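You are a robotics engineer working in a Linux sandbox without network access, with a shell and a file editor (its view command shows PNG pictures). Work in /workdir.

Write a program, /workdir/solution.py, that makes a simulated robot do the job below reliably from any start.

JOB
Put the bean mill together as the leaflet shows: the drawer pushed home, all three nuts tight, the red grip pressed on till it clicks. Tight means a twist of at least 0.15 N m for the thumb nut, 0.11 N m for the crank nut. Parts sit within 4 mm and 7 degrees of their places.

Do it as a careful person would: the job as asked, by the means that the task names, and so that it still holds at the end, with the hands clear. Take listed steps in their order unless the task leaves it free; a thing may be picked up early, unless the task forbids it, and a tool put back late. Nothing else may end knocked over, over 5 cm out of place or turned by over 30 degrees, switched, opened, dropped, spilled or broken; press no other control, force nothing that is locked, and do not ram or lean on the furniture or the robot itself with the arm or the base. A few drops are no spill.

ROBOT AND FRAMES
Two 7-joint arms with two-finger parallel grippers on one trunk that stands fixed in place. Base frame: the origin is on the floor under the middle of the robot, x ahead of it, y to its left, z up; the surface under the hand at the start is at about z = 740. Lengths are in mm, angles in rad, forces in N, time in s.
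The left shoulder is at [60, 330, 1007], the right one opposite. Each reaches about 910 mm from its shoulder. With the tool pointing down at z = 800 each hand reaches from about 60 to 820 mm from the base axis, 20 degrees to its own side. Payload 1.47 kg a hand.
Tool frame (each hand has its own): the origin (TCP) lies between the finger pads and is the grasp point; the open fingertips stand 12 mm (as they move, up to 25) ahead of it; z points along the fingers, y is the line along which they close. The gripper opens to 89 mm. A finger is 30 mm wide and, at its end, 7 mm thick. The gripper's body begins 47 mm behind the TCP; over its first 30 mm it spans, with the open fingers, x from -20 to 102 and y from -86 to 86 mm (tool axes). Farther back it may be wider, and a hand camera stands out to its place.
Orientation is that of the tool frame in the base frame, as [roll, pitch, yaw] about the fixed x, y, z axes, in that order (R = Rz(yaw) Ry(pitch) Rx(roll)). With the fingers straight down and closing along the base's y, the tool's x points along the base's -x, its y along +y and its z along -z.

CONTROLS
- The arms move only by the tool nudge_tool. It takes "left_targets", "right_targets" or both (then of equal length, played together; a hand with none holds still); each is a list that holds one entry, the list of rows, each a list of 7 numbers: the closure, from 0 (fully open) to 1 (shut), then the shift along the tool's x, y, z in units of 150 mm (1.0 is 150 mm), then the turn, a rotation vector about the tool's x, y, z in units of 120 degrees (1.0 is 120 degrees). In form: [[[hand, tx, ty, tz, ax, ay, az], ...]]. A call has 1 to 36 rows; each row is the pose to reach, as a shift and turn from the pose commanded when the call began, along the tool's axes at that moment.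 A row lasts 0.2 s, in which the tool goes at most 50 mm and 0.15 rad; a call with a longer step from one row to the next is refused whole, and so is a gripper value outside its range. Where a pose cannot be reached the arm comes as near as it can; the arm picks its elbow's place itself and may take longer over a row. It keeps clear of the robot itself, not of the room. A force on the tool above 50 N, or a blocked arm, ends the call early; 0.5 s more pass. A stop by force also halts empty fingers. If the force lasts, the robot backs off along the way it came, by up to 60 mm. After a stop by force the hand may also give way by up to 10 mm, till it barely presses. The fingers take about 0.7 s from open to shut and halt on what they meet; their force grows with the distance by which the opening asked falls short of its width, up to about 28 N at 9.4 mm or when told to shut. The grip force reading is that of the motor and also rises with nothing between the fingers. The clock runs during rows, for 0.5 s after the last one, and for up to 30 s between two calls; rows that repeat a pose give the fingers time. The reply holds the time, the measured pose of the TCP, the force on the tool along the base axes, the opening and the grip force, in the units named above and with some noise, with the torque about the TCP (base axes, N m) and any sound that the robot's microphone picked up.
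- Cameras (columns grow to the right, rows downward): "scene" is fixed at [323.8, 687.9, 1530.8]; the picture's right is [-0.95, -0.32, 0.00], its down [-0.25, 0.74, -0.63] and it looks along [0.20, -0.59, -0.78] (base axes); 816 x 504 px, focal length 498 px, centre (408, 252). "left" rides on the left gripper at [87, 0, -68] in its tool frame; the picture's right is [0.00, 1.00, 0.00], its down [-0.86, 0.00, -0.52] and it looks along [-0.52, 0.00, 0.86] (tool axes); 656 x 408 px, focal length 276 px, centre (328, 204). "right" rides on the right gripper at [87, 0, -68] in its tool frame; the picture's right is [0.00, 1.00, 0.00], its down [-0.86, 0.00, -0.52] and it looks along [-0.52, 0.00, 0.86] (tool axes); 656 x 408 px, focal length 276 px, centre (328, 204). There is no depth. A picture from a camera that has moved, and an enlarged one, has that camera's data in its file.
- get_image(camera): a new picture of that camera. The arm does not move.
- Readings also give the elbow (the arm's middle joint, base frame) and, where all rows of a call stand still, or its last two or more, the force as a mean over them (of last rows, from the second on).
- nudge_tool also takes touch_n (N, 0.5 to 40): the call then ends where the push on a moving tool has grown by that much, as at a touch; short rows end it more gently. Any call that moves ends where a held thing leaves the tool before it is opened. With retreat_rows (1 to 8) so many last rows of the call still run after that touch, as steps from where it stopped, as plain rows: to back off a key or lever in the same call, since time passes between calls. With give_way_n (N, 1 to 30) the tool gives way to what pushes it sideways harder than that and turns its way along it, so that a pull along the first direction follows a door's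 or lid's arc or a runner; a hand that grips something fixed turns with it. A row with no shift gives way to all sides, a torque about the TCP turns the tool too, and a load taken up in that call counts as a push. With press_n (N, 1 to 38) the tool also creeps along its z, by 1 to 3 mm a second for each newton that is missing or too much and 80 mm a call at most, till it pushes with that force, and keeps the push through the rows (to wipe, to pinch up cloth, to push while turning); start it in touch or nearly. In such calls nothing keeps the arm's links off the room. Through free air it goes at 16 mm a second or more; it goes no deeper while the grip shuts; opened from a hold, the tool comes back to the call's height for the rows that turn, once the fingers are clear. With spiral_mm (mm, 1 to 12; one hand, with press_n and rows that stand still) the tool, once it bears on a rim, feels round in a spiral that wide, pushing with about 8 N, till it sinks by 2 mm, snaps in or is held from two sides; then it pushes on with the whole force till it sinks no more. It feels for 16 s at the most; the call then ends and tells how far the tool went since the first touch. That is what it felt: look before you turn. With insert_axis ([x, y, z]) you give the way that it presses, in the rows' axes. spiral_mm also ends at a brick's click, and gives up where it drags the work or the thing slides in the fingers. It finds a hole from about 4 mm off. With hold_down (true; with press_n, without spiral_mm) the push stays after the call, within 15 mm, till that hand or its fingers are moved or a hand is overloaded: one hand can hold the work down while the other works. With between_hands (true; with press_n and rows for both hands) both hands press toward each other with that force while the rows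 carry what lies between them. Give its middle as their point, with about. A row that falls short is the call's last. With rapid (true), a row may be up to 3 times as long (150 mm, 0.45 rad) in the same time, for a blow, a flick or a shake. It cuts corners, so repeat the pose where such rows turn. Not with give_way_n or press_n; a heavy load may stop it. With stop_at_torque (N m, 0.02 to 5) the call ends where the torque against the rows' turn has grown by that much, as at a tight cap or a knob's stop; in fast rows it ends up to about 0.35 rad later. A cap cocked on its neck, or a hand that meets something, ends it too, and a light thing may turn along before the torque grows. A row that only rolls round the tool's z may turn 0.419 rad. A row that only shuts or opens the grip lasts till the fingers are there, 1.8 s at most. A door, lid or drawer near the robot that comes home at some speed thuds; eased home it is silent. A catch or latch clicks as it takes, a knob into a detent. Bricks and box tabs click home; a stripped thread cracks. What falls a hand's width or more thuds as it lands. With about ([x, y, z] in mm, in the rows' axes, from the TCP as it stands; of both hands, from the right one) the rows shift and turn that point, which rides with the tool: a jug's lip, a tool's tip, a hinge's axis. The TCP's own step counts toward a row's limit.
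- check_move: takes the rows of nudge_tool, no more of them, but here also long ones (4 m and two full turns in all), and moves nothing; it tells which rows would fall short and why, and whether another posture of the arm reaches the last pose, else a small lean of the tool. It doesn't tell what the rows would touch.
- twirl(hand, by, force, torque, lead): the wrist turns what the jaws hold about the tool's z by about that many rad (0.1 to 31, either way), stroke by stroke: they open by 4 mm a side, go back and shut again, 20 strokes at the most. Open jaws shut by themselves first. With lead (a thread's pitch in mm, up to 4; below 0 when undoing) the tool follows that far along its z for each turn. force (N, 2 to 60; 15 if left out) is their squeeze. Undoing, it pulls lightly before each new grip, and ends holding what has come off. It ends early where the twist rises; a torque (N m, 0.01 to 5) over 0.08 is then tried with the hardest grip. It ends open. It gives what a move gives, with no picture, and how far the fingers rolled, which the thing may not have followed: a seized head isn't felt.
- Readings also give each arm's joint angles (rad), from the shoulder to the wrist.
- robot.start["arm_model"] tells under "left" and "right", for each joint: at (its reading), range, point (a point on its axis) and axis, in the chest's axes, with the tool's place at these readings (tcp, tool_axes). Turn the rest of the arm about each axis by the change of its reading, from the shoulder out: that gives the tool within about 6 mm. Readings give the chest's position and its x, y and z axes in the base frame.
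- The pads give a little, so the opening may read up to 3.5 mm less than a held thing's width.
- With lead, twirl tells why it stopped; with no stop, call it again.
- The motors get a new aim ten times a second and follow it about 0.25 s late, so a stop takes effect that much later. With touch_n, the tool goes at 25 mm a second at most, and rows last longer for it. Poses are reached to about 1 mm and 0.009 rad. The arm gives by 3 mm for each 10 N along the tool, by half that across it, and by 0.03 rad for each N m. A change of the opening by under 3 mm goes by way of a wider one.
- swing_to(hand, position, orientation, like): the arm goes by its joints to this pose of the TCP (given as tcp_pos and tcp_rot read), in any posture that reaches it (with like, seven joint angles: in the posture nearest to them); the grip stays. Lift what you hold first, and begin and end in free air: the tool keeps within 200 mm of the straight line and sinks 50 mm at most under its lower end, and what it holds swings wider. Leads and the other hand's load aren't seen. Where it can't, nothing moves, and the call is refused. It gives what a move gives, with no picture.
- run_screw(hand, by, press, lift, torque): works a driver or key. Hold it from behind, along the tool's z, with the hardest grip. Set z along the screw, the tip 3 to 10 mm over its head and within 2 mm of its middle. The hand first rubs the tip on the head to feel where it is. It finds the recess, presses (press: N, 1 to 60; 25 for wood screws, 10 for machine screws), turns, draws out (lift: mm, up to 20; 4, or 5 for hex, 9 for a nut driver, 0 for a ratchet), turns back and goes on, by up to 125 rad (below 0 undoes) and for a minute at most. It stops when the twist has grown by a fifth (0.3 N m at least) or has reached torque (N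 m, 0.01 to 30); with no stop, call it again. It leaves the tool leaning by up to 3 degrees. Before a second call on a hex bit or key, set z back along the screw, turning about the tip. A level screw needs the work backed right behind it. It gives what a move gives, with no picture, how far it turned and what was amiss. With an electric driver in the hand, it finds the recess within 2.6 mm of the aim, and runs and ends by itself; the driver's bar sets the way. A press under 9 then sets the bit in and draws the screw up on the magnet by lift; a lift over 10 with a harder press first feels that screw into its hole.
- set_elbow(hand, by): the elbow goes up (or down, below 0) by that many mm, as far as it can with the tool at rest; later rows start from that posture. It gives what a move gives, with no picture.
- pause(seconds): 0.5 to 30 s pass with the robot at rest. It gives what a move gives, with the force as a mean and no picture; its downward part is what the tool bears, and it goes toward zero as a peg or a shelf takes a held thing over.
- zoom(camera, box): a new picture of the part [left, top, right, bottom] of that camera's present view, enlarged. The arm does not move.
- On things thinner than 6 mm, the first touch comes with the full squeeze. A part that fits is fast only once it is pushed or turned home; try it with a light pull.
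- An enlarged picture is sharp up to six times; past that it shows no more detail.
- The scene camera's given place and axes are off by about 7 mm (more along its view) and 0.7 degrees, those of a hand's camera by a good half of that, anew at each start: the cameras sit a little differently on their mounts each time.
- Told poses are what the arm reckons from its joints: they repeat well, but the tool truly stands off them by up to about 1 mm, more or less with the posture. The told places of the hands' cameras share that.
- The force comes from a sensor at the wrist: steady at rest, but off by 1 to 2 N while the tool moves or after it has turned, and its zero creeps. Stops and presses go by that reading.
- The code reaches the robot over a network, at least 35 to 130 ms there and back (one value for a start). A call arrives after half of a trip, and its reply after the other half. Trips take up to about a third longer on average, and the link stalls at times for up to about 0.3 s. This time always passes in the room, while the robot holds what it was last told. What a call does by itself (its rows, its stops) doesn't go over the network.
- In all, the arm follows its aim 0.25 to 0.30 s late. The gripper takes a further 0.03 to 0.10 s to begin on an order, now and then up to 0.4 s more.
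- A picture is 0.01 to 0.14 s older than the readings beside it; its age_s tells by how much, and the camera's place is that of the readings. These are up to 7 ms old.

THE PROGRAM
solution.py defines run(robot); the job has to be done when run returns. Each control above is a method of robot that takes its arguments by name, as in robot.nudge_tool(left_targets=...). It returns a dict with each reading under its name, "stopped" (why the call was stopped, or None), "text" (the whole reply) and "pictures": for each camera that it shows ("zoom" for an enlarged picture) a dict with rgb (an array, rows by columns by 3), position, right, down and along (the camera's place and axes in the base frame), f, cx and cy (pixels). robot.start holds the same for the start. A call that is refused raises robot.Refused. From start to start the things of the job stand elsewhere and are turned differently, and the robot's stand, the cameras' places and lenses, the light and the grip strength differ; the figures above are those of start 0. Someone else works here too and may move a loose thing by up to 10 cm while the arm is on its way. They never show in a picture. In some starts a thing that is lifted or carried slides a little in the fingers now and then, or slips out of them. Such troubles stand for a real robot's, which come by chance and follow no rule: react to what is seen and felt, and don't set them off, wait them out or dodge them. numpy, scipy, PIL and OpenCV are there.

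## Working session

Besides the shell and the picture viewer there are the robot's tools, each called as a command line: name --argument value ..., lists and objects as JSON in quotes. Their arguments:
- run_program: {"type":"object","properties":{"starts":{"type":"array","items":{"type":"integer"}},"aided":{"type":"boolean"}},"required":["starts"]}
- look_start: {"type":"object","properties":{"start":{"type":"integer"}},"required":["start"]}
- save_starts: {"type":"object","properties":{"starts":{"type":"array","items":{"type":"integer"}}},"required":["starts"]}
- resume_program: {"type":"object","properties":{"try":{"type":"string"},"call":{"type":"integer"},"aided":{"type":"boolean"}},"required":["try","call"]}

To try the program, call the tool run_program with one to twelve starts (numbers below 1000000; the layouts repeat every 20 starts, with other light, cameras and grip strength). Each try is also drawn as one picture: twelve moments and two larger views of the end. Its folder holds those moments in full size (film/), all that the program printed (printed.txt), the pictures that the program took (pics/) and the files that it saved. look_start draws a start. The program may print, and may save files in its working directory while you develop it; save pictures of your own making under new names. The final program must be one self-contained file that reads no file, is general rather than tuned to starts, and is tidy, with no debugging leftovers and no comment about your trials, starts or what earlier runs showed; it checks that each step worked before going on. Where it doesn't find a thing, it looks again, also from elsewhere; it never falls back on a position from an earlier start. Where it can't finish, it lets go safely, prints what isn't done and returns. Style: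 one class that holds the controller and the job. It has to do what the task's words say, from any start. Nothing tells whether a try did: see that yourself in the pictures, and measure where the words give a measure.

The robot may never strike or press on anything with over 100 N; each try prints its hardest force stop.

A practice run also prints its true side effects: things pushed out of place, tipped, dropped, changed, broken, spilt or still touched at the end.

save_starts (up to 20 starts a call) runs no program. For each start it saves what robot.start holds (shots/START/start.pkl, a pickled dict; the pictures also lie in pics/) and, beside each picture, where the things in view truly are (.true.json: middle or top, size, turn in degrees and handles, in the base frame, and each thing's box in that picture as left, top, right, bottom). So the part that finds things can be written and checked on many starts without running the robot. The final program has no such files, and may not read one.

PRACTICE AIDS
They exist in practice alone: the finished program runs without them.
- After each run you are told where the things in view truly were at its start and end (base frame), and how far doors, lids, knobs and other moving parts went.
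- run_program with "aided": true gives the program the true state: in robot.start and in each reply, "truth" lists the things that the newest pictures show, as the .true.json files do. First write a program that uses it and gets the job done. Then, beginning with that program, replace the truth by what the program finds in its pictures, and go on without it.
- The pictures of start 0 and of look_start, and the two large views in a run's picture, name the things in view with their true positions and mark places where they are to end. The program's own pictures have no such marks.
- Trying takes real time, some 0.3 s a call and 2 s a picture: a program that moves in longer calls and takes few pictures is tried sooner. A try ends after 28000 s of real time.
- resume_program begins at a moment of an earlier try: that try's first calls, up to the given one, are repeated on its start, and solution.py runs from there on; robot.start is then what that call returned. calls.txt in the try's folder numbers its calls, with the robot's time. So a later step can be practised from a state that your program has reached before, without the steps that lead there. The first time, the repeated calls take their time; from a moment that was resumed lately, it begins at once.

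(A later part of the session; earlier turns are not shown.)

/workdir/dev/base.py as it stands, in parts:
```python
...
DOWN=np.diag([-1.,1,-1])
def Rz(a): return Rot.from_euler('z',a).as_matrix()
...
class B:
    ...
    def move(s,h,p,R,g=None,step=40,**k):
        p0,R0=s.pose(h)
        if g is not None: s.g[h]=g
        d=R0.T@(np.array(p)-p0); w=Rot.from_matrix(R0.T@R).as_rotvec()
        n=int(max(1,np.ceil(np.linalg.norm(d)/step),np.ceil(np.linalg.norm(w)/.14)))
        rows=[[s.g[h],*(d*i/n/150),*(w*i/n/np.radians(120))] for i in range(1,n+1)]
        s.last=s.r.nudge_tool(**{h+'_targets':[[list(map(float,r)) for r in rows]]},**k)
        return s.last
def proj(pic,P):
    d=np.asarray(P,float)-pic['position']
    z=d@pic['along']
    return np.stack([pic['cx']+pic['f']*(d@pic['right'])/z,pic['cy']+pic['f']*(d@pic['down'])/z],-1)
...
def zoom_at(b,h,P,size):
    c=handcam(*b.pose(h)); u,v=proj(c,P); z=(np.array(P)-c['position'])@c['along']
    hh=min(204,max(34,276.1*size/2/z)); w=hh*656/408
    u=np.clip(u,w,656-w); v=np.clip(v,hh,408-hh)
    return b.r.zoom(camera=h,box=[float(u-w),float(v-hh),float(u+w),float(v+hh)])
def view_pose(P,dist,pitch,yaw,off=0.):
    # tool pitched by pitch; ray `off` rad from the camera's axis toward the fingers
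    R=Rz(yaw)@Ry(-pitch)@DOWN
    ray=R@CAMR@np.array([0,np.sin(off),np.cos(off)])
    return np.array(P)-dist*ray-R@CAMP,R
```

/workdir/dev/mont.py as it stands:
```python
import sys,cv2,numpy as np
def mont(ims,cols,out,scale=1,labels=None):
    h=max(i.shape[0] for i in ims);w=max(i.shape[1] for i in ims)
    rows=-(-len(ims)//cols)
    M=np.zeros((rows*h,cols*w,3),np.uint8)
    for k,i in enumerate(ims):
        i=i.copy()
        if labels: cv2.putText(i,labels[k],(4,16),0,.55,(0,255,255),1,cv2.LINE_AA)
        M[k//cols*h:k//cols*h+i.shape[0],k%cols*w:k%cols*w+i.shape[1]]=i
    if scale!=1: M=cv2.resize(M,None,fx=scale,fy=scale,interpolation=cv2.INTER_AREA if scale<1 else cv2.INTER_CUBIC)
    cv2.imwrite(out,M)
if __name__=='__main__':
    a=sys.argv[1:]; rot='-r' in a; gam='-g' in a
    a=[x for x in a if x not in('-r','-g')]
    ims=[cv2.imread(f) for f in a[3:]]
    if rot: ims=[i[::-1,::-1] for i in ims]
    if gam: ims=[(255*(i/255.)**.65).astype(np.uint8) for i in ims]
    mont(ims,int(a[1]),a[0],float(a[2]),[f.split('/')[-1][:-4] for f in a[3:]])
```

View /workdir/pics/m.png

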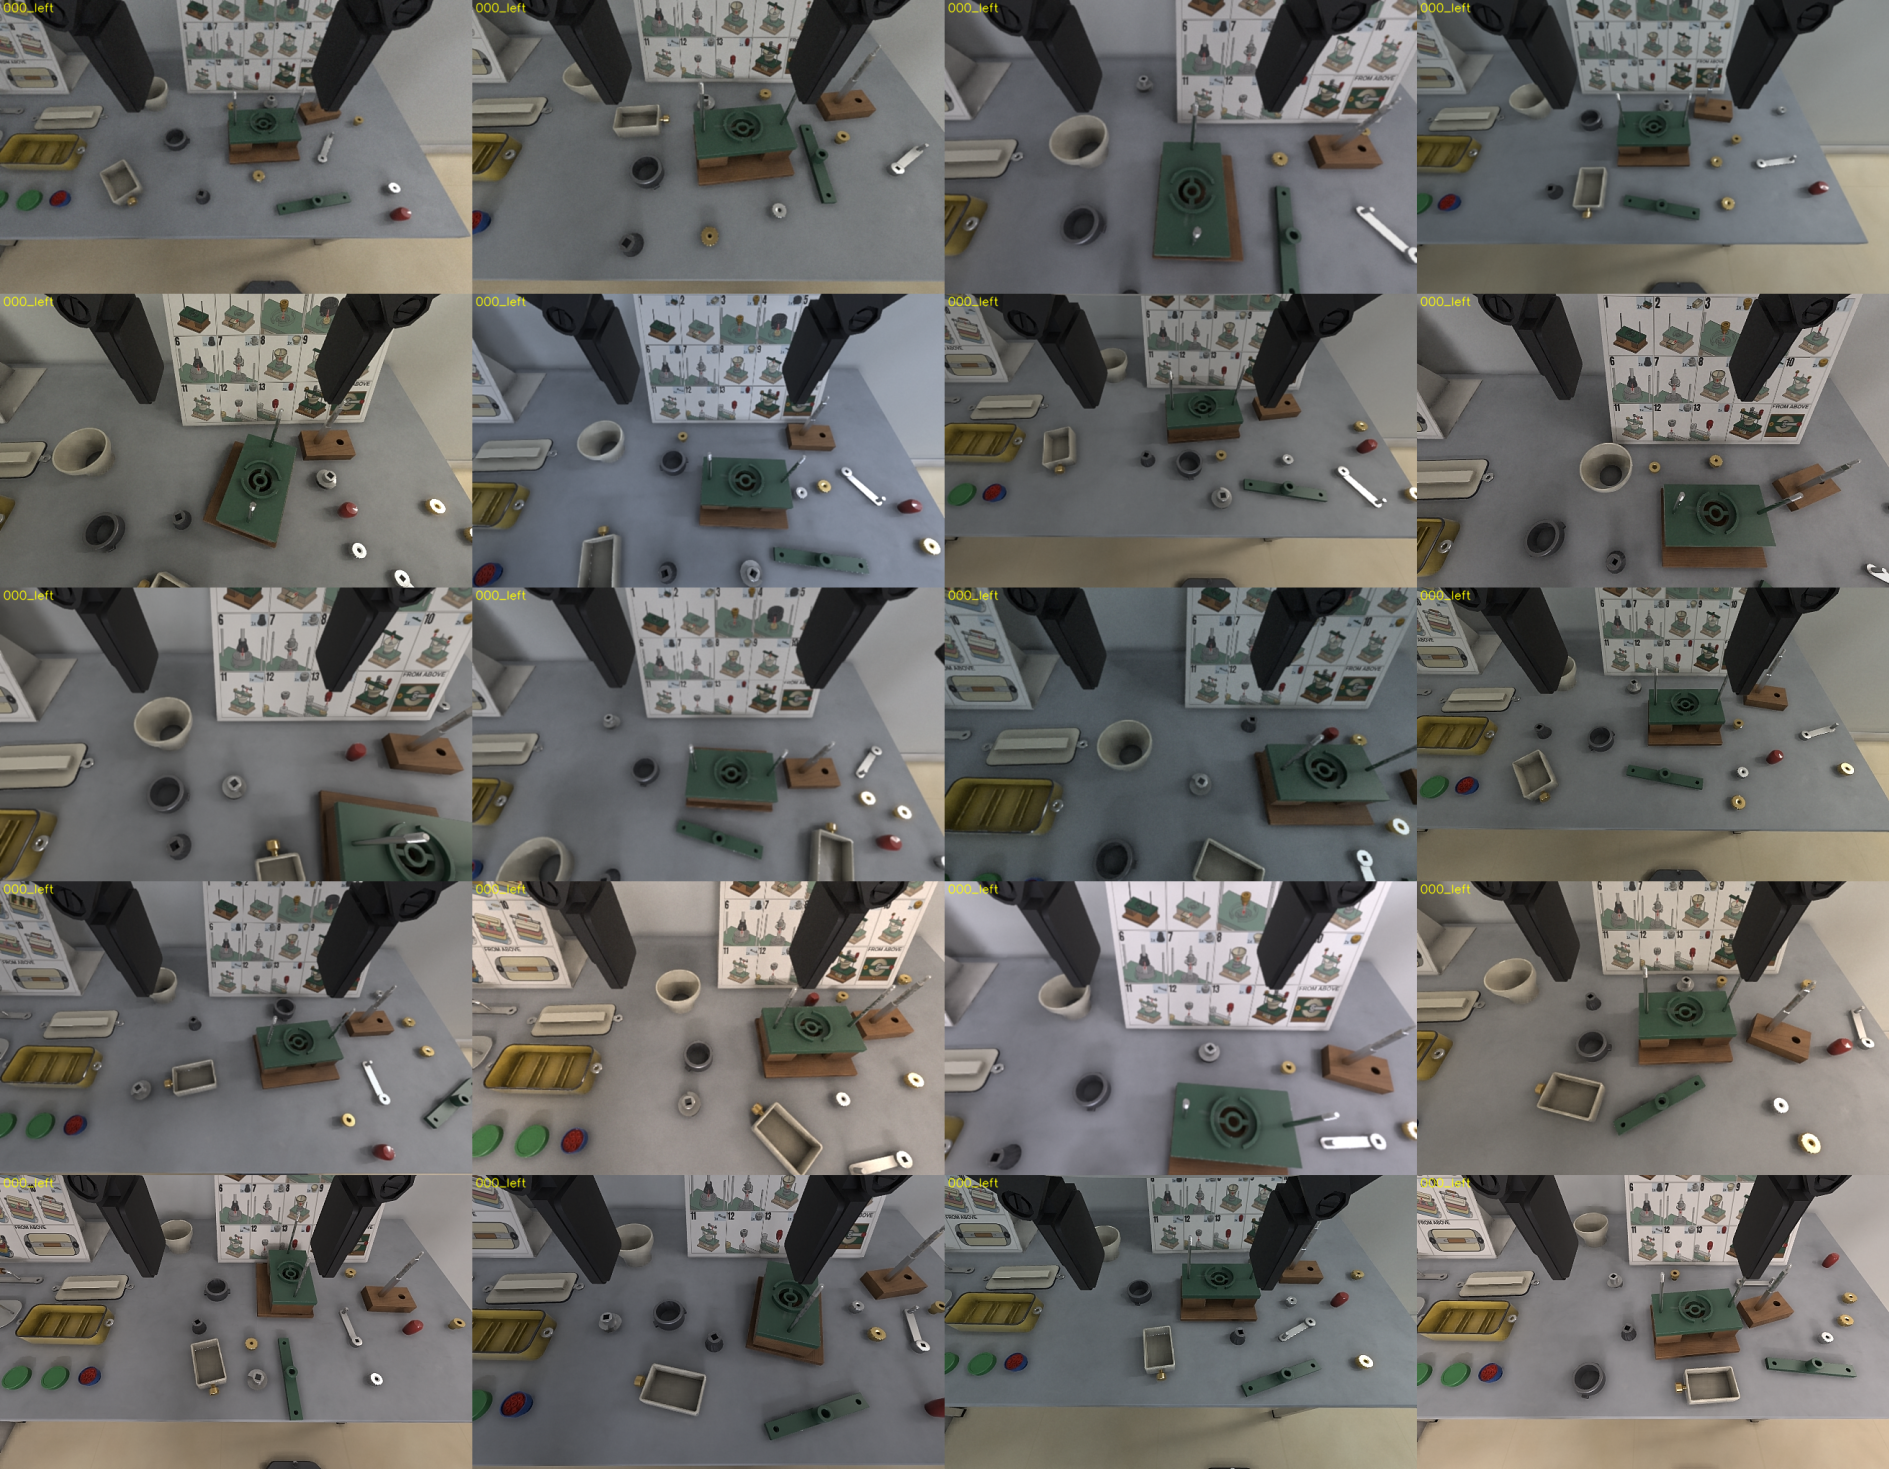

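View /workdir/runs/004_start1/film.png

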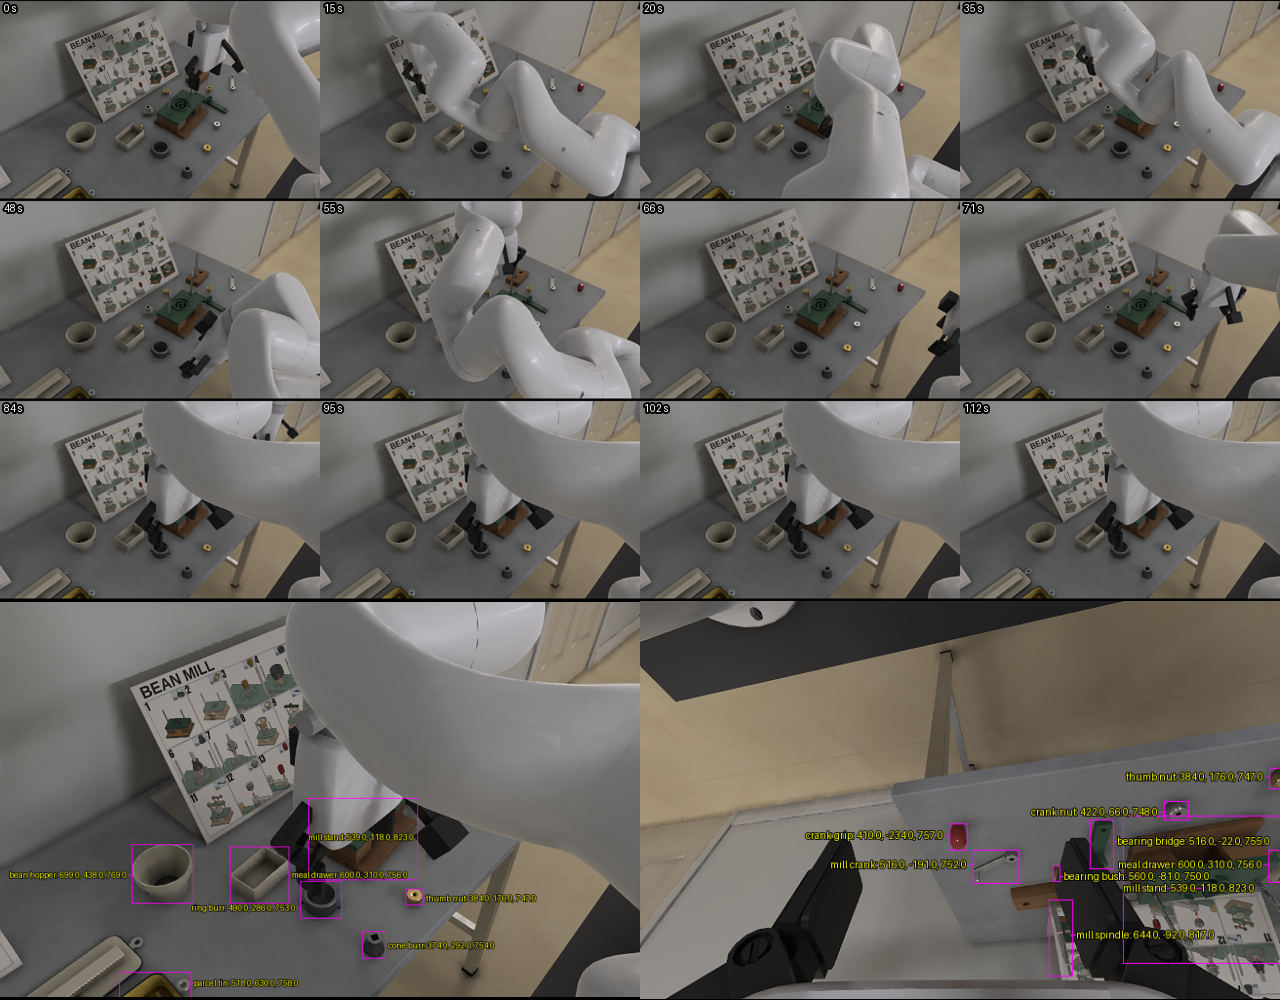

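```bash
cd /workdir; cat dev/base.py > solution.py; cat >> solution.py <<'E'
def run(robot):
    b=B(robot)
    log=[]
    def keep(tag,r):
        r=dict(r); r.pop('truth',None); log.append((tag,r))
    for h,oh,sg in(('left','right',1),('right','left',-1)):
        b.move(oh,[330,-sg*420,1080],DOWN)
        c=np.array([520,sg*60.+60,760])
        for pitch,yaw,off,dist in((-0.3,0,-0.1,350),(0.1,-0.9*sg,0.,380),(0.1,0.6*sg,0.,380),(0.45,0,0.,420),(0,0,-0.2,280),(0,-0.5*sg,-0.2,450)):
            p,R=view_pose(c,dist,pitch,yaw,off)
            r=b.move(h,p,R); print(np.round(p),r[h+'_tcp_pos'])
            r=robot.pause(seconds=.5)
            keep('cal_'+h,robot.get_image(camera=h))
        b.move(h,[400,sg*100,1000],DOWN)
        for g in (0,.5,1):
            b.move(h,[400,sg*100,1000],DOWN,g=g); robot.pause(seconds=.5)
            keep('own_%s_%s'%(h,g),robot.zoom(camera=h,box=[164,204,492,408]))
        b.move(h,[400,sg*100,1000],DOWN,g=0)
    b.move('right',[330,-420,1080],DOWN)
    P=np.array([420,150,980.])
    b.move('left',P,DOWN)
    p,R=view_pose(P+[0,0,30],380,1.03,np.pi/2,0)
    print(robot.check_move(right_targets=[[[0,0,0,3,0,0,0]]])['text'])
    r=robot.swing_to(hand='right',position=list(p),orientation=list(Rot.from_matrix(R).as_euler('xyz')));b.last=r
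    print(r['text'])
    keep('g_side',zoom_at(b,'right',P+[0,0,90],300))
    keep('g_side',zoom_at(b,'right',P+[-30,0,30],140))
    b.move('left',P,Rz(-np.pi/2)@DOWN)
    print(b.last['text'])
    b.move('left',P,Rz(np.pi/2)@DOWN)
    print(b.last['text'])
    keep('g_front',zoom_at(b,'right',P+[0,0,90],300))
    for g in (0,.25,.5,.65,.8,.9,1):
        b.move('left',P,Rz(np.pi/2)@DOWN,g=g); robot.pause(seconds=.5)
        r=zoom_at(b,'right',P+[0,0,30],140);keep('g_%s'%g,r); print(g,r['left_gripper_width'],r['left_finger_force'],r['left_tcp_pos'])
    pickle.dump(log,open('log.pkl','wb'))
E
```

```text
(no output)
```

run_program --starts '[1]'

```text
start 1: the program crashed; ended at 95 s after 72 calls; force stops 0; side effects: none; picture: runs/005_start1/film.png
truly, at the start (base frame, mm): mill stand middle [539.0, 118.0, 823.0], turned -83.0 degrees; meal drawer middle [600.0, 310.0, 756.0], turned 5.0 degrees; bearing bush middle [560.0, -81.0, 750.0], turned 7.0 degrees; mill spindle middle [644.0, -92.0, 817.0], turned -83.0 degrees; cone burr middle [374.0, 292.0, 754.0], turned 60.0 degrees; ring burr middle [490.0, 286.0, 753.0], turned 124.0 degrees; feed auger middle [650.0, 183.0, 756.0], turned 173.0 degrees; bean hopper middle [699.0, 438.0, 769.0], turned -168.0 degrees; bearing bridge middle [516.0, -22.0, 755.0], turned -180.0 degrees; mill crank middle [516.0, -191.0, 752.0], turned -57.0 degrees; thumb nut middle [682.0, 49.0, 747.0], turned -146.0 degrees; thumb nut middle [384.0, 176.0, 747.0], turned -125.0 degrees; crank nut middle [422.0, 66.0, 748.0], turned -68.0 degrees; crank grip middle [410.0, -234.0, 757.0], turned -55.0 degrees; spindle block middle [647.0, -116.0, 752.0], turned -83.0 degrees; mill leaflet middle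 [826.0, 121.0, 873.0], turned -90.0 degrees
truly, at the end (base frame, mm): mill stand middle [539.0, 118.0, 823.0], turned -83.0 degrees; meal drawer middle [600.0, 310.0, 756.0], turned 5.0 degrees; bearing bush middle [560.0, -81.0, 750.0], turned 7.0 degrees; mill spindle middle [644.0, -92.0, 817.0], turned -83.0 degrees; cone burr middle [374.0, 292.0, 754.0], turned 60.0 degrees; ring burr middle [490.0, 286.0, 753.0], turned 124.0 degrees; feed auger middle [650.0, 183.0, 756.0], turned 173.0 degrees; bean hopper middle [699.0, 438.0, 769.0], turned -168.0 degrees; bearing bridge middle [516.0, -22.0, 755.0], turned -180.0 degrees; mill crank middle [516.0, -191.0, 752.0], turned -57.0 degrees; thumb nut middle [682.0, 49.0, 747.0], turned -146.0 degrees; thumb nut middle [384.0, 176.0, 747.0], turned -125.0 degrees; crank nut middle [422.0, 66.0, 748.0], turned -68.0 degrees; crank grip middle [410.0, -234.0, 757.0], turned -55.0 degrees; spindle block middle [647.0, -116.0, 752.0], turned -83.0 degrees; mill leaflet middle [826.0, 121.0, 873.0], turned -90.0 degrees
: 88.8
right_finger_force: 0.1
right_joint angles: [-1.96, 0.672, 2.19, 2.477, 0.607, 0.86, 1.48]
right_elbow: [39.0, -493.1, 1254.9]
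chest position: [0.0, -0.1, 1007.0]
chest axes: [[1.0, 0.0, 0.0], [0.0, 1.0, 0.0], [0.0, 0.0, 1.0]]
time_s: 88.0
left_tcp_pos: [420.2, 149.8, 979.8]
left_tcp_rot: [-3.138, 0.002, 1.66]
left_wrist_force: [-0.5, 1.1, -0.6]
left_wrist_torque: [-0.16, -0.06, 0.02]
left_gripper_width: 88.3
left_finger_force: 0.2
left_joint angles: [-0.33, 1.984, 2.557, 2.082, -1.518, 2.609, -3.065]
left_elbow: [339.9, 394.9, 929.0]
left hand out of reach, approached as far as the arm can: row 12 (row 12: joint 7 at its end (1 is at the shoulder); short by 0.0 mm and 0.087 rad)
right_tcp_pos: [420.1, -127.8, 1047.4]
right_tcp_rot: [-3.136, 1.03, -1.567]
right_wrist_force: [-0.9, 0.3, 0.6]
right_wrist_torque: [-0.08, -0.08, -0.13]
right_gripper_width: 88.8
right_finger_force: 0.0
right_joint angles: [-1.962, 0.674, 2.19, 2.477, 0.606, 0.86, 1.48]
right_elbow: [39.0, -493.1, 1254.9]
left joints allow a turn about the tool's z of: [0.0, -6.109]
chest position: [0.0, -0.2, 1007.0]
chest axes: [[1.0, -0.0001, 0.0], [0.0001, 1.0, 0.0], [0.0, 0.0, 1.0]]
time_s: 93.1
left_tcp_pos: [419.8, 149.9, 979.4]
left_tcp_rot: [-3.14, 0.007, -1.565]
left_wrist_force: [0.3, -1.7, 0.1]
left_wrist_torque: [0.24, 0.06, 0.0]
left_gripper_width: 88.3
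left_finger_force: 0.1
left_joint angles: [-0.766, 1.552, 2.166, 2.115, -1.22, 2.068, -0.124]
left_elbow: [300.9, 500.9, 1042.0]
right_tcp_pos: [420.2, -127.3, 1047.3]
right_tcp_rot: [-3.136, 1.03, -1.567]
right_wrist_force: [-0.9, 0.5, 0.4]
right_wrist_torque: [-0.06, -0.08, -0.12]
right_gripper_width: 88.8
right_finger_force: 0.1
right_joint angles: [-1.96, 0.672, 2.19, 2.477, 0.606, 0.86, 1.48]
right_elbow: [39.0, -493.1, 1254.9]
left joints allow a turn about the tool's z of: [2.967, -3.84]
chest position: [0.0, -0.1, 1007.0]
chest axes: [[1.0, 0.0, 0.0], [0.0, 1.0, 0.0], [0.0, 0.0, 1.0]]
Traceback (most recent call last):
  File "solution.py", line 72, in run
    r=zoom_at(b,'right',P+[0,0,30],140);keep('g_%s'%g,r); print(g,r['left_gripper_width'],r['left_finger_force'],r['left_tcp_pos'])
                                                                  ~^^^^^^^^^^^^^^^^^^^^^^
KeyError: 'left_gripper_width'
```

```bash
cd /workdir; head -c 1500 runs/005_start1/printed.txt; python3 - <<'E'
s=open('solution.py').read()
s=s.replace("""    b.move('left',P,Rz(-np.pi/2)@DOWN)
    print(b.last['text'])
""","").replace("g=g); robot.pause(seconds=.5)","g=g); b.last=robot.pause(seconds=.5)").replace("r=robot.pause(seconds=.5)","b.last=robot.pause(seconds=.5)").replace("; print(g,r[","; r=b.last; print(g,r[").replace("log.append((tag,r))","log.append((tag,r,{k:v for k,v in b.last.items() if k!='pictures'}))").replace("    print(b.last['text'])\n","").replace("    print(r['text'])\n","")
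open('solution.py','w').write(s)
E
```

```text
[ 532.  120. 1016.] [531.8, 120.4, 1015.8]
[ 436.  226. 1005.] [435.9, 224.6, 1005.2]
[ 408.   44. 1005.] [408.9, 44.6, 1004.6]
[275. 120. 965.] [274.4, 120.1, 965.7]
[512. 120. 956.] [512.2, 120.0, 955.0]
[ 463.  151. 1116.] [461.7, 151.2, 1116.1]
[ 532.    0. 1016.] [532.8, -0.2, 1016.3]
[ 436. -106. 1005.] [436.0, -105.6, 1004.8]
[ 408.   76. 1005.] [408.2, 76.4, 1005.2]
[275.   0. 965.] [275.7, 0.1, 964.7]
[512.   0. 956.] [510.6, 0.1, 957.0]
[ 463.  -31. 1116.] [463.3, -31.7, 1114.9]
every row is in reach
time_s: 84.4
left_tcp_pos: [419.3, 150.1, 980.0]
left_tcp_rot: [3.138, 0.005, 3.135]
left_wrist_force: [-0.1, -0.4, -0.6]
left_wrist_torque: [0.06, 0.0, 0.01]
left_gripper_width: 88.3
left_finger_force: 0.1
left_joint angles: [-1.216, 0.81, 1.998, 2.196, -0.737, 1.41, -2.066]
left_elbow: [172.9, 497.9, 1225.0]
right_tcp_pos: [420.2, -127.4, 1047.1]
right_tcp_rot: [-3.14, 1.03, -1.571]
right_wrist_force: [-0.9, 0.4, 0.4]
right_wrist_torque: [-0.07, -0.06, -0.11]
right_gripper_width: 88.8
right_finger_force: 0.1
right_joint angles: [-1.96, 0.672, 2.19, 2.477, 0.607, 0.86, 1.48]
right_elbow: [39.0, -493.1, 1254.9]
chest position: [0.0, -0.1, 1007.0]
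chest axes: [[1.0, 0.0, 0.0], [0.0, 1.0, 0.0], [0.0, 0.0, 1.0]]
time_s: 88.0
left_tcp_pos: [420.2, 149.8, 979.8]
left_tcp_rot: [-3.138, 0.002, 1.66]
left_wrist_force: [-0.5, 1.1, -0.6]
left_wrist_torque: [-0.16, -0.06, 0.02]
left_gripper_width: 88.3
left_finger_force: 0.2
left_joint angles: [-0.33, 1.984, 2.557, 2.082, -1.518, 
```

run_program --starts '[1]' --aided true

```text
start 1: the program ran to its end; ended at 107 s after 89 calls; force stops 0; side effects: none; picture: runs/006_start1/film.png
truly, at the start (base frame, mm): mill stand middle [539.0, 118.0, 823.0], turned -83.0 degrees; meal drawer middle [600.0, 310.0, 756.0], turned 5.0 degrees; bearing bush middle [560.0, -81.0, 750.0], turned 7.0 degrees; mill spindle middle [644.0, -92.0, 817.0], turned -83.0 degrees; cone burr middle [374.0, 292.0, 754.0], turned 60.0 degrees; ring burr middle [490.0, 286.0, 753.0], turned 124.0 degrees; feed auger middle [650.0, 183.0, 756.0], turned 173.0 degrees; bean hopper middle [699.0, 438.0, 769.0], turned -168.0 degrees; bearing bridge middle [516.0, -22.0, 755.0], turned -180.0 degrees; mill crank middle [516.0, -191.0, 752.0], turned -57.0 degrees; thumb nut middle [682.0, 49.0, 747.0], turned -146.0 degrees; thumb nut middle [384.0, 176.0, 747.0], turned -125.0 degrees; crank nut middle [422.0, 66.0, 748.0], turned -68.0 degrees; crank grip middle [410.0, -234.0, 757.0], turned -55.0 degrees; spindle block middle [647.0, -116.0, 752.0], turned -83.0 degrees; mill leaflet middle [826.0, 121.0, 873.0], turned -90.0 degrees
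truly, at the end (base frame, mm): mill stand middle [539.0, 118.0, 823.0], turned -83.0 degrees; meal drawer middle [600.0, 310.0, 756.0], turned 5.0 degrees; bearing bush middle [560.0, -81.0, 750.0], turned 7.0 degrees; mill spindle middle [644.0, -92.0, 817.0], turned -83.0 degrees; cone burr middle [374.0, 292.0, 754.0], turned 60.0 degrees; ring burr middle [490.0, 286.0, 753.0], turned 124.0 degrees; feed auger middle [650.0, 183.0, 756.0], turned 173.0 degrees; bean hopper middle [699.0, 438.0, 769.0], turned -168.0 degrees; bearing bridge middle [516.0, -22.0, 755.0], turned -180.0 degrees; mill crank middle [516.0, -191.0, 752.0], turned -57.0 degrees; thumb nut middle [682.0, 49.0, 747.0], turned -146.0 degrees; thumb nut middle [384.0, 176.0, 747.0], turned -125.0 degrees; crank nut middle [422.0, 66.0, 748.0], turned -68.0 degrees; crank grip middle [410.0, -234.0, 757.0], turned -55.0 degrees; spindle block middle [647.0, -116.0, 752.0], turned -83.0 degrees; mill leaflet middle [826.0, 121.0, 873.0], turned -90.0 degrees
[ 532.  120. 1016.] [531.8, 120.4, 1015.8]
[ 436.  226. 1005.] [436.2, 224.5, 1004.8]
[ 408.   44. 1005.] [407.7, 43.9, 1005.2]
[275. 120. 965.] [275.1, 120.4, 965.9]
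[512. 120. 956.] [512.1, 120.5, 956.0]
[ 463.  151. 1116.] [462.3, 152.2, 1116.0]
[ 532.    0. 1016.] [533.2, -0.7, 1018.0]
[ 436. -106. 1005.] [435.0, -106.0, 1005.1]
[ 408.   76. 1005.] [408.0, 76.9, 1004.1]
[275.   0. 965.] [276.0, 0.0, 965.0]
[512.   0. 956.] [511.5, 1.2, 955.9]
[ 463.  -31. 1116.] [463.2, -32.4, 1116.1]
every row is in reach
0 88.3 0.0 [420.4, 149.9, 979.8]
0.25 66.4 0.1 [420.3, 150.0, 980.7]
0.5 44.5 0.1 [419.7, 150.9, 979.8]
0.65 31.7 0.0 [419.7, 149.2, 979.7]
0.8 17.6 0.0 [420.4, 149.8, 979.8]
0.9 9.1 0.0 [419.7, 150.4, 980.0]
1 0.0 17.0 [420.4, 149.5, 980.0]
```

```bash
cd /workdir; python3 - <<'E'
import pickle,sys,numpy as np
sys.path.insert(0,'dev')
from mont import mont
L=pickle.load(open('runs/006_start1/log.pkl','rb'))
print(L[0][1].keys())
g=lambda i:(255*(i[::-1,::-1,::-1]/255.)**.5).astype(np.uint8)
S=[(t,list(r['pictures'].values())[0]) for t,r,l in L if t in('own_left_0','own_left_0.5','own_left_1','g_side','g_front','g_0','g_0.65','g_1')]
mont([g(p['rgb']) for t,p in S],3,'pics/m.png',labels=[t for t,p in S])
E
```

```text
dict_keys(['stopped', 'text', 'taken', 'pictures'])
```

View /workdir/pics/m.png

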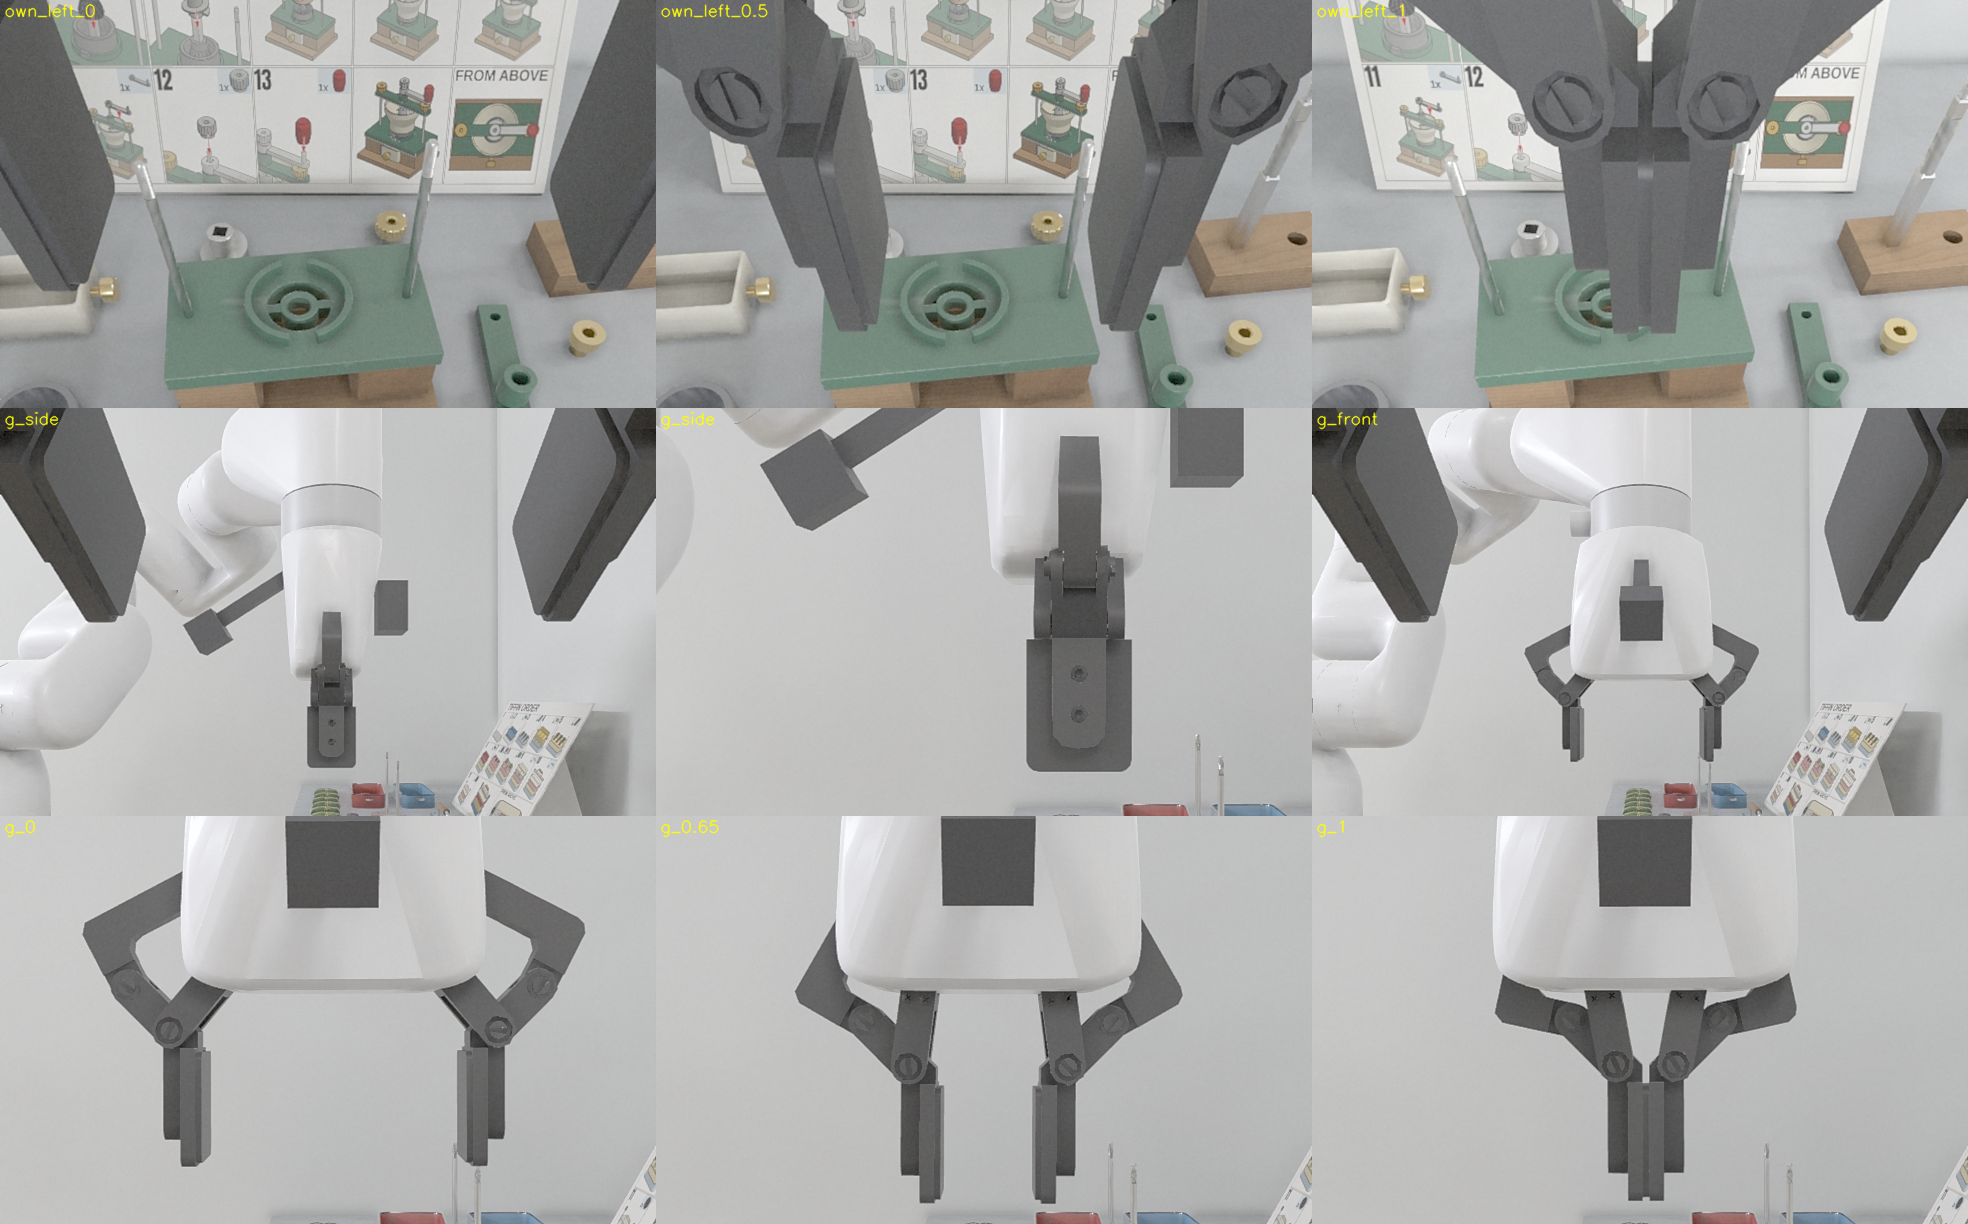

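```bash
cd /workdir; cat > dev/ba.py <<'E'
import pickle,sys,numpy as np,cv2,time
from scipy.spatial.transform import Rotation as Rot
from scipy.optimize import least_squares
def axes(p):
    C=np.stack([p['right'],p['down'],p['along']],1); U,_,V=np.linalg.svd(C); return U@V
def fix(p,x):
    C=axes(p); q=dict(p); q['position']=p['position']+C@x[:3]; C=C@Rot.from_rotvec(x[3:6]).as_matrix()
    q['right'],q['down'],q['along']=C.T; return q
def calib(pics,extra=False,half=.5):
    sift=cv2.SIFT_create(1500,contrastThreshold=.015)
    F=[]
    for p in pics:
        g=cv2.cvtColor(p['rgb'],cv2.COLOR_RGB2GRAY)
        k,d=sift.detectAndCompute(g,None); F.append((np.array([a.pt for a in k])-.25+half,d))
    M=[]
    bf=cv2.BFMatcher()
    for i in range(len(pics)):
        for j in range(i):
            m=[a for a,b in bf.knnMatch(F[i][1],F[j][1],k=2) if a.distance<.7*b.distance]
            for a in m: M.append((i,j,*F[i][0][a.queryIdx],*F[j][0][a.trainIdx]))
    M=np.array(M); I=M[:,0].astype(int);J=M[:,1].astype(int)
    C=np.array([axes(p) for p in pics]);O=np.array([p['position'] for p in pics]);K=np.array([[p['f'],p['cx'],p['cy']] for p in pics])
    def rays(I,uv,x):
        n=(uv-K[I,1:])/K[I,:1]
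        if extra: n=n*(1+x[6]+x[7]*(n**2).sum(1,keepdims=True))
        d=np.c_[n,np.ones(len(n))]; d/=np.linalg.norm(d,axis=1,keepdims=True)
        return O[I]+C[I]@x[:3],np.einsum('nij,nj->ni',C[I]@Rot.from_rotvec(x[3:6]).as_matrix(),d)
    def res(x):
        o1,d1=rays(I,M[:,2:4],x);o2,d2=rays(J,M[:,4:6],x)
        n=np.cross(d1,d2); return ((o1-o2)*n).sum(1)/np.linalg.norm(n,axis=1)
    x=np.zeros(8 if extra else 6)
    for th in(12,4,1.5):
        ok=abs(res(x))<th
        s=least_squares(lambda x:res(x)[ok],x,loss='soft_l1',f_scale=th/6,x_scale=[1,1,1,.003,.003,.003,.003,.003][:len(x)]);x=s.x
    sd=np.sqrt(np.diag(np.linalg.inv(s.jac.T@s.jac)))*np.std(s.fun)
    print(len(M),ok.sum(),'rms',np.std(s.fun).round(3),'x',x[:3].round(2),(x[3:]*1000).round(1),'sd',sd[:3].round(2),(sd[3:]*1000).round(1))
    return x,(I,J,res(x),ok)
if __name__=='__main__':
    L=pickle.load(open('runs/006_start1/log.pkl','rb'))
    for h in('left','right'):
        pics=[r['pictures'][h] for t,r,l in L if t=='cal_'+h]
        x,(I,J,r,ok)=calib(pics)
        print([(i,j,int((ok&(I==i)&(J==j)).sum()),round(float(np.median(r[ok&(I==i)&(J==j)])),2)) for i in range(6) for j in range(i)])
        calib(pics,True)
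        calib(pics[:4]);calib(pics[1:])
        for t,r,l in L:
            if t=='cal_'+h:
                p=r['pictures'][h];R=Rot.from_euler('xyz',l[h+'_tcp_rot']).as_matrix()
                print((R.T@(p['position']-l[h+'_tcp_pos'])).round(2),(R.T@p['along']).round(4),(R.T@p['right']).round(4))
E
python3 dev/ba.py
```

```text
1698 974 rms 0.538 x [1.77 1.2  3.9 ] [ 1.4 -1.7  4.1] sd [0.22 0.2  0.41] [0.5 0.4 0.7]
[(1, 0, 62, 0.17), (2, 0, 41, -0.27), (2, 1, 38, -0.23), (3, 0, 22, -0.14), (3, 1, 46, 0.32), (3, 2, 42, 0.05), (4, 0, 133, -0.12), (4, 1, 48, 0.02), (4, 2, 65, -0.05), (4, 3, 25, 0.09), (5, 0, 95, 0.11), (5, 1, 106, 0.12), (5, 2, 64, -0.02), (5, 3, 108, 0.3), (5, 4, 79, 0.03)]
1698 974 rms 0.537 x [1.87 1.35 3.69] [ 1.7 -1.8  4.1  0.6 -1.6] sd [0.24 0.27 0.61] [0.5 0.4 0.7 1.2 1.2]
476 253 rms 0.499 x [1.63 1.17 5.85] [ 0.6 -0.1  0.6] sd [0.45 0.28 2.16] [0.8 0.7 1.2]
1108 620 rms 0.517 x [2.08 0.6  5.52] [ 2.4 -2.2  4.6] sd [0.24 0.4  0.84] [0.5 0.5 0.9]
[ 8.676e+01  8.000e-02 -6.788e+01] [-0.5169  0.0009  0.856 ] [ 1.e-03  1.e+00 -5.e-04]
[ 8.706e+01  6.000e-02 -6.782e+01] [-5.172e-01  4.000e-04  8.558e-01] [-7.e-04  1.e+00 -9.e-04]
[ 86.61   0.33 -67.91] [-0.5173  0.0013  0.8558] [ 1.3e-03  1.0e+00 -8.0e-04]
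[ 86.79   0.24 -67.63] [-0.5176  0.001   0.8557] [ 1.0e-04  1.0e+00 -1.1e-03]
[ 87.06  -0.   -67.74] [-5.166e-01  1.000e-04  8.562e-01] [5.e-04 1.e+00 2.e-04]
[ 8.690e+01  2.000e-02 -6.777e+01] [-5.169e-01  2.000e-04  8.560e-01] [7.e-04 1.e+00 2.e-04]
1347 597 rms 0.573 x [ 0.42  5.6  -7.5 ] [-5.9  2.3  4.5] sd [0.29 0.34 0.61] [0.8 0.5 0.8]
[(1, 0, 15, 0.18), (2, 0, 28, 0.69), (2, 1, 13, -0.42), (3, 0, 26, 0.59), (3, 1, 17, -0.13), (3, 2, 23, 0.17), (4, 0, 92, 0.63), (4, 1, 13, -0.29), (4, 2, 40, -0.14), (4, 3, 31, -0.07), (5, 0, 67, -0.04), (5, 1, 53, 0.32), (5, 2, 44, -0.04), (5, 3, 77, 0.15), (5, 4, 58, 0.13)]
1347 601 rms 0.578 x [ 0.78  5.01 -8.36] [-7.   2.2  2.8 -3.4  1.2] sd [0.32 0.48 0.93] [1.  0.5 1.2 2.  1.6]
385 125 rms 0.567 x [ 2.45  5.53 -6.15] [-7.2 -3.1 11.9] sd [0.64 0.56 4.06] [1.7 1.1 1.5]
876 369 rms 0.511 x [ 0.03  4.89 -6.1 ] [-6.   2.2  7.4] sd [0.3  0.54 1.15] [0.7 0.5 1.2]
[ 85.52   0.16 -67.33] [-0.5162 -0.      0.8564] [-0.  1.  0.]
[ 86.35  -0.43 -67.28] [-5.182e-01 -3.000e-04  8.552e-01] [-9.0000e-04  1.0001e+00 -2.0000e-04]
[ 85.88   0.83 -67.26] [-5.163e-01  4.000e-04  8.563e-01] [ 1.e-04  1.e+00 -5.e-04]
[ 8.602e+01 -3.000e-02 -6.676e+01] [-0.5171  0.0012  0.8558] [ 6.e-04  1.e+00 -9.e-04]
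[ 85.57   0.41 -67.37] [-5.164e-01 -1.000e-04  8.564e-01] [-1.1e-03  1.0e+00 -6.0e-04]
[ 86.01  -0.27 -67.37] [-0.5163  0.0009  0.8563] [ 5.0000e-04  1.0001e+00 -6.0000e-04]
```

```bash
cd /workdir; cat > dev/rect.py <<'E'
import numpy as np,cv2
from base import proj
def rect(p,o,a,b,ar,br,s=5,grid=10,gam=.55,rgb=None):
    """picture resampled on plane o+u*a+v*b; u to right, v up"""
    u=np.arange(ar[0],ar[1],1/s);v=np.arange(br[1],br[0],-1/s)
    U,V=np.meshgrid(u,v);P=np.array(o)+U[...,None]*np.array(a)+V[...,None]*np.array(b)
    uv=(proj(p,P)-.5).astype(np.float32)
    im=cv2.remap(p['rgb'] if rgb is None else rgb,uv[...,0],uv[...,1],cv2.INTER_CUBIC)[...,::-1]
    im=(255*(im/255.)**gam).astype(np.uint8).copy()
    if grid:
        ov=im.copy()
        for k in range(int(np.ceil(ar[0]/grid)*grid),int(ar[1]),grid):
            x=int(round((k-ar[0])*s));cv2.line(ov,(x,0),(x,im.shape[0]),(255,0,0) if k else (0,0,255),1)
        for k in range(int(np.ceil(br[0]/grid)*grid),int(br[1]),grid):
            y=int(round((br[1]-k)*s));cv2.line(ov,(0,y),(im.shape[1],y),(255,0,0) if k else (0,0,255),1)
        im=cv2.addWeighted(im,.72,ov,.28,0)
        for k in range(int(np.ceil(ar[0]/grid)*grid),int(ar[1]),grid):
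            cv2.putText(im,str(k),(int((k-ar[0])*s)-8,im.shape[0]-3),0,.33,(0,0,255),1,cv2.LINE_AA)
        for k in range(int(np.ceil(br[0]/grid)*grid),int(br[1]),grid):
            cv2.putText(im,str(k),(0,int((br[1]-k)*s)+3),0,.33,(0,0,255),1,cv2.LINE_AA)
    return im
E
cd dev; python3 - <<'E'
from ba import *; from rect import rect; from mont import mont
L=pickle.load(open('../runs/006_start1/log.pkl','rb'))
x=np.array([.42,5.6,-7.5,-.0059,.0023,.0045])
ims=[];k=0
for t,r,l in L:
    if not t.startswith('g_'): continue
    p=fix(r['pictures']['zoom'],x);R=Rot.from_euler('xyz',l['left_tcp_rot']).as_matrix();o=l['left_tcp_pos']
    if t=='g_side':
        ims.append(rect(p,o,-R[:,0],-R[:,2],(-130,90),(-40,200),2.6,20) if k==0 else rect(p,o,-R[:,0],-R[:,2],(-115,65),(-30,100),4.5));k+=1
    if t=='g_front': ims.append(rect(p,o,R[:,1],-R[:,2],(-110,110),(-40,200),2.6,20))
    if t in('g_0','g_0.65','g_1'): ims.append(rect(p,o,R[:,1],-R[:,2],(-90,90),(-30,100),4.5))
mont(ims,2,'../pics/m.png')
E
```

```text
(no output)
```

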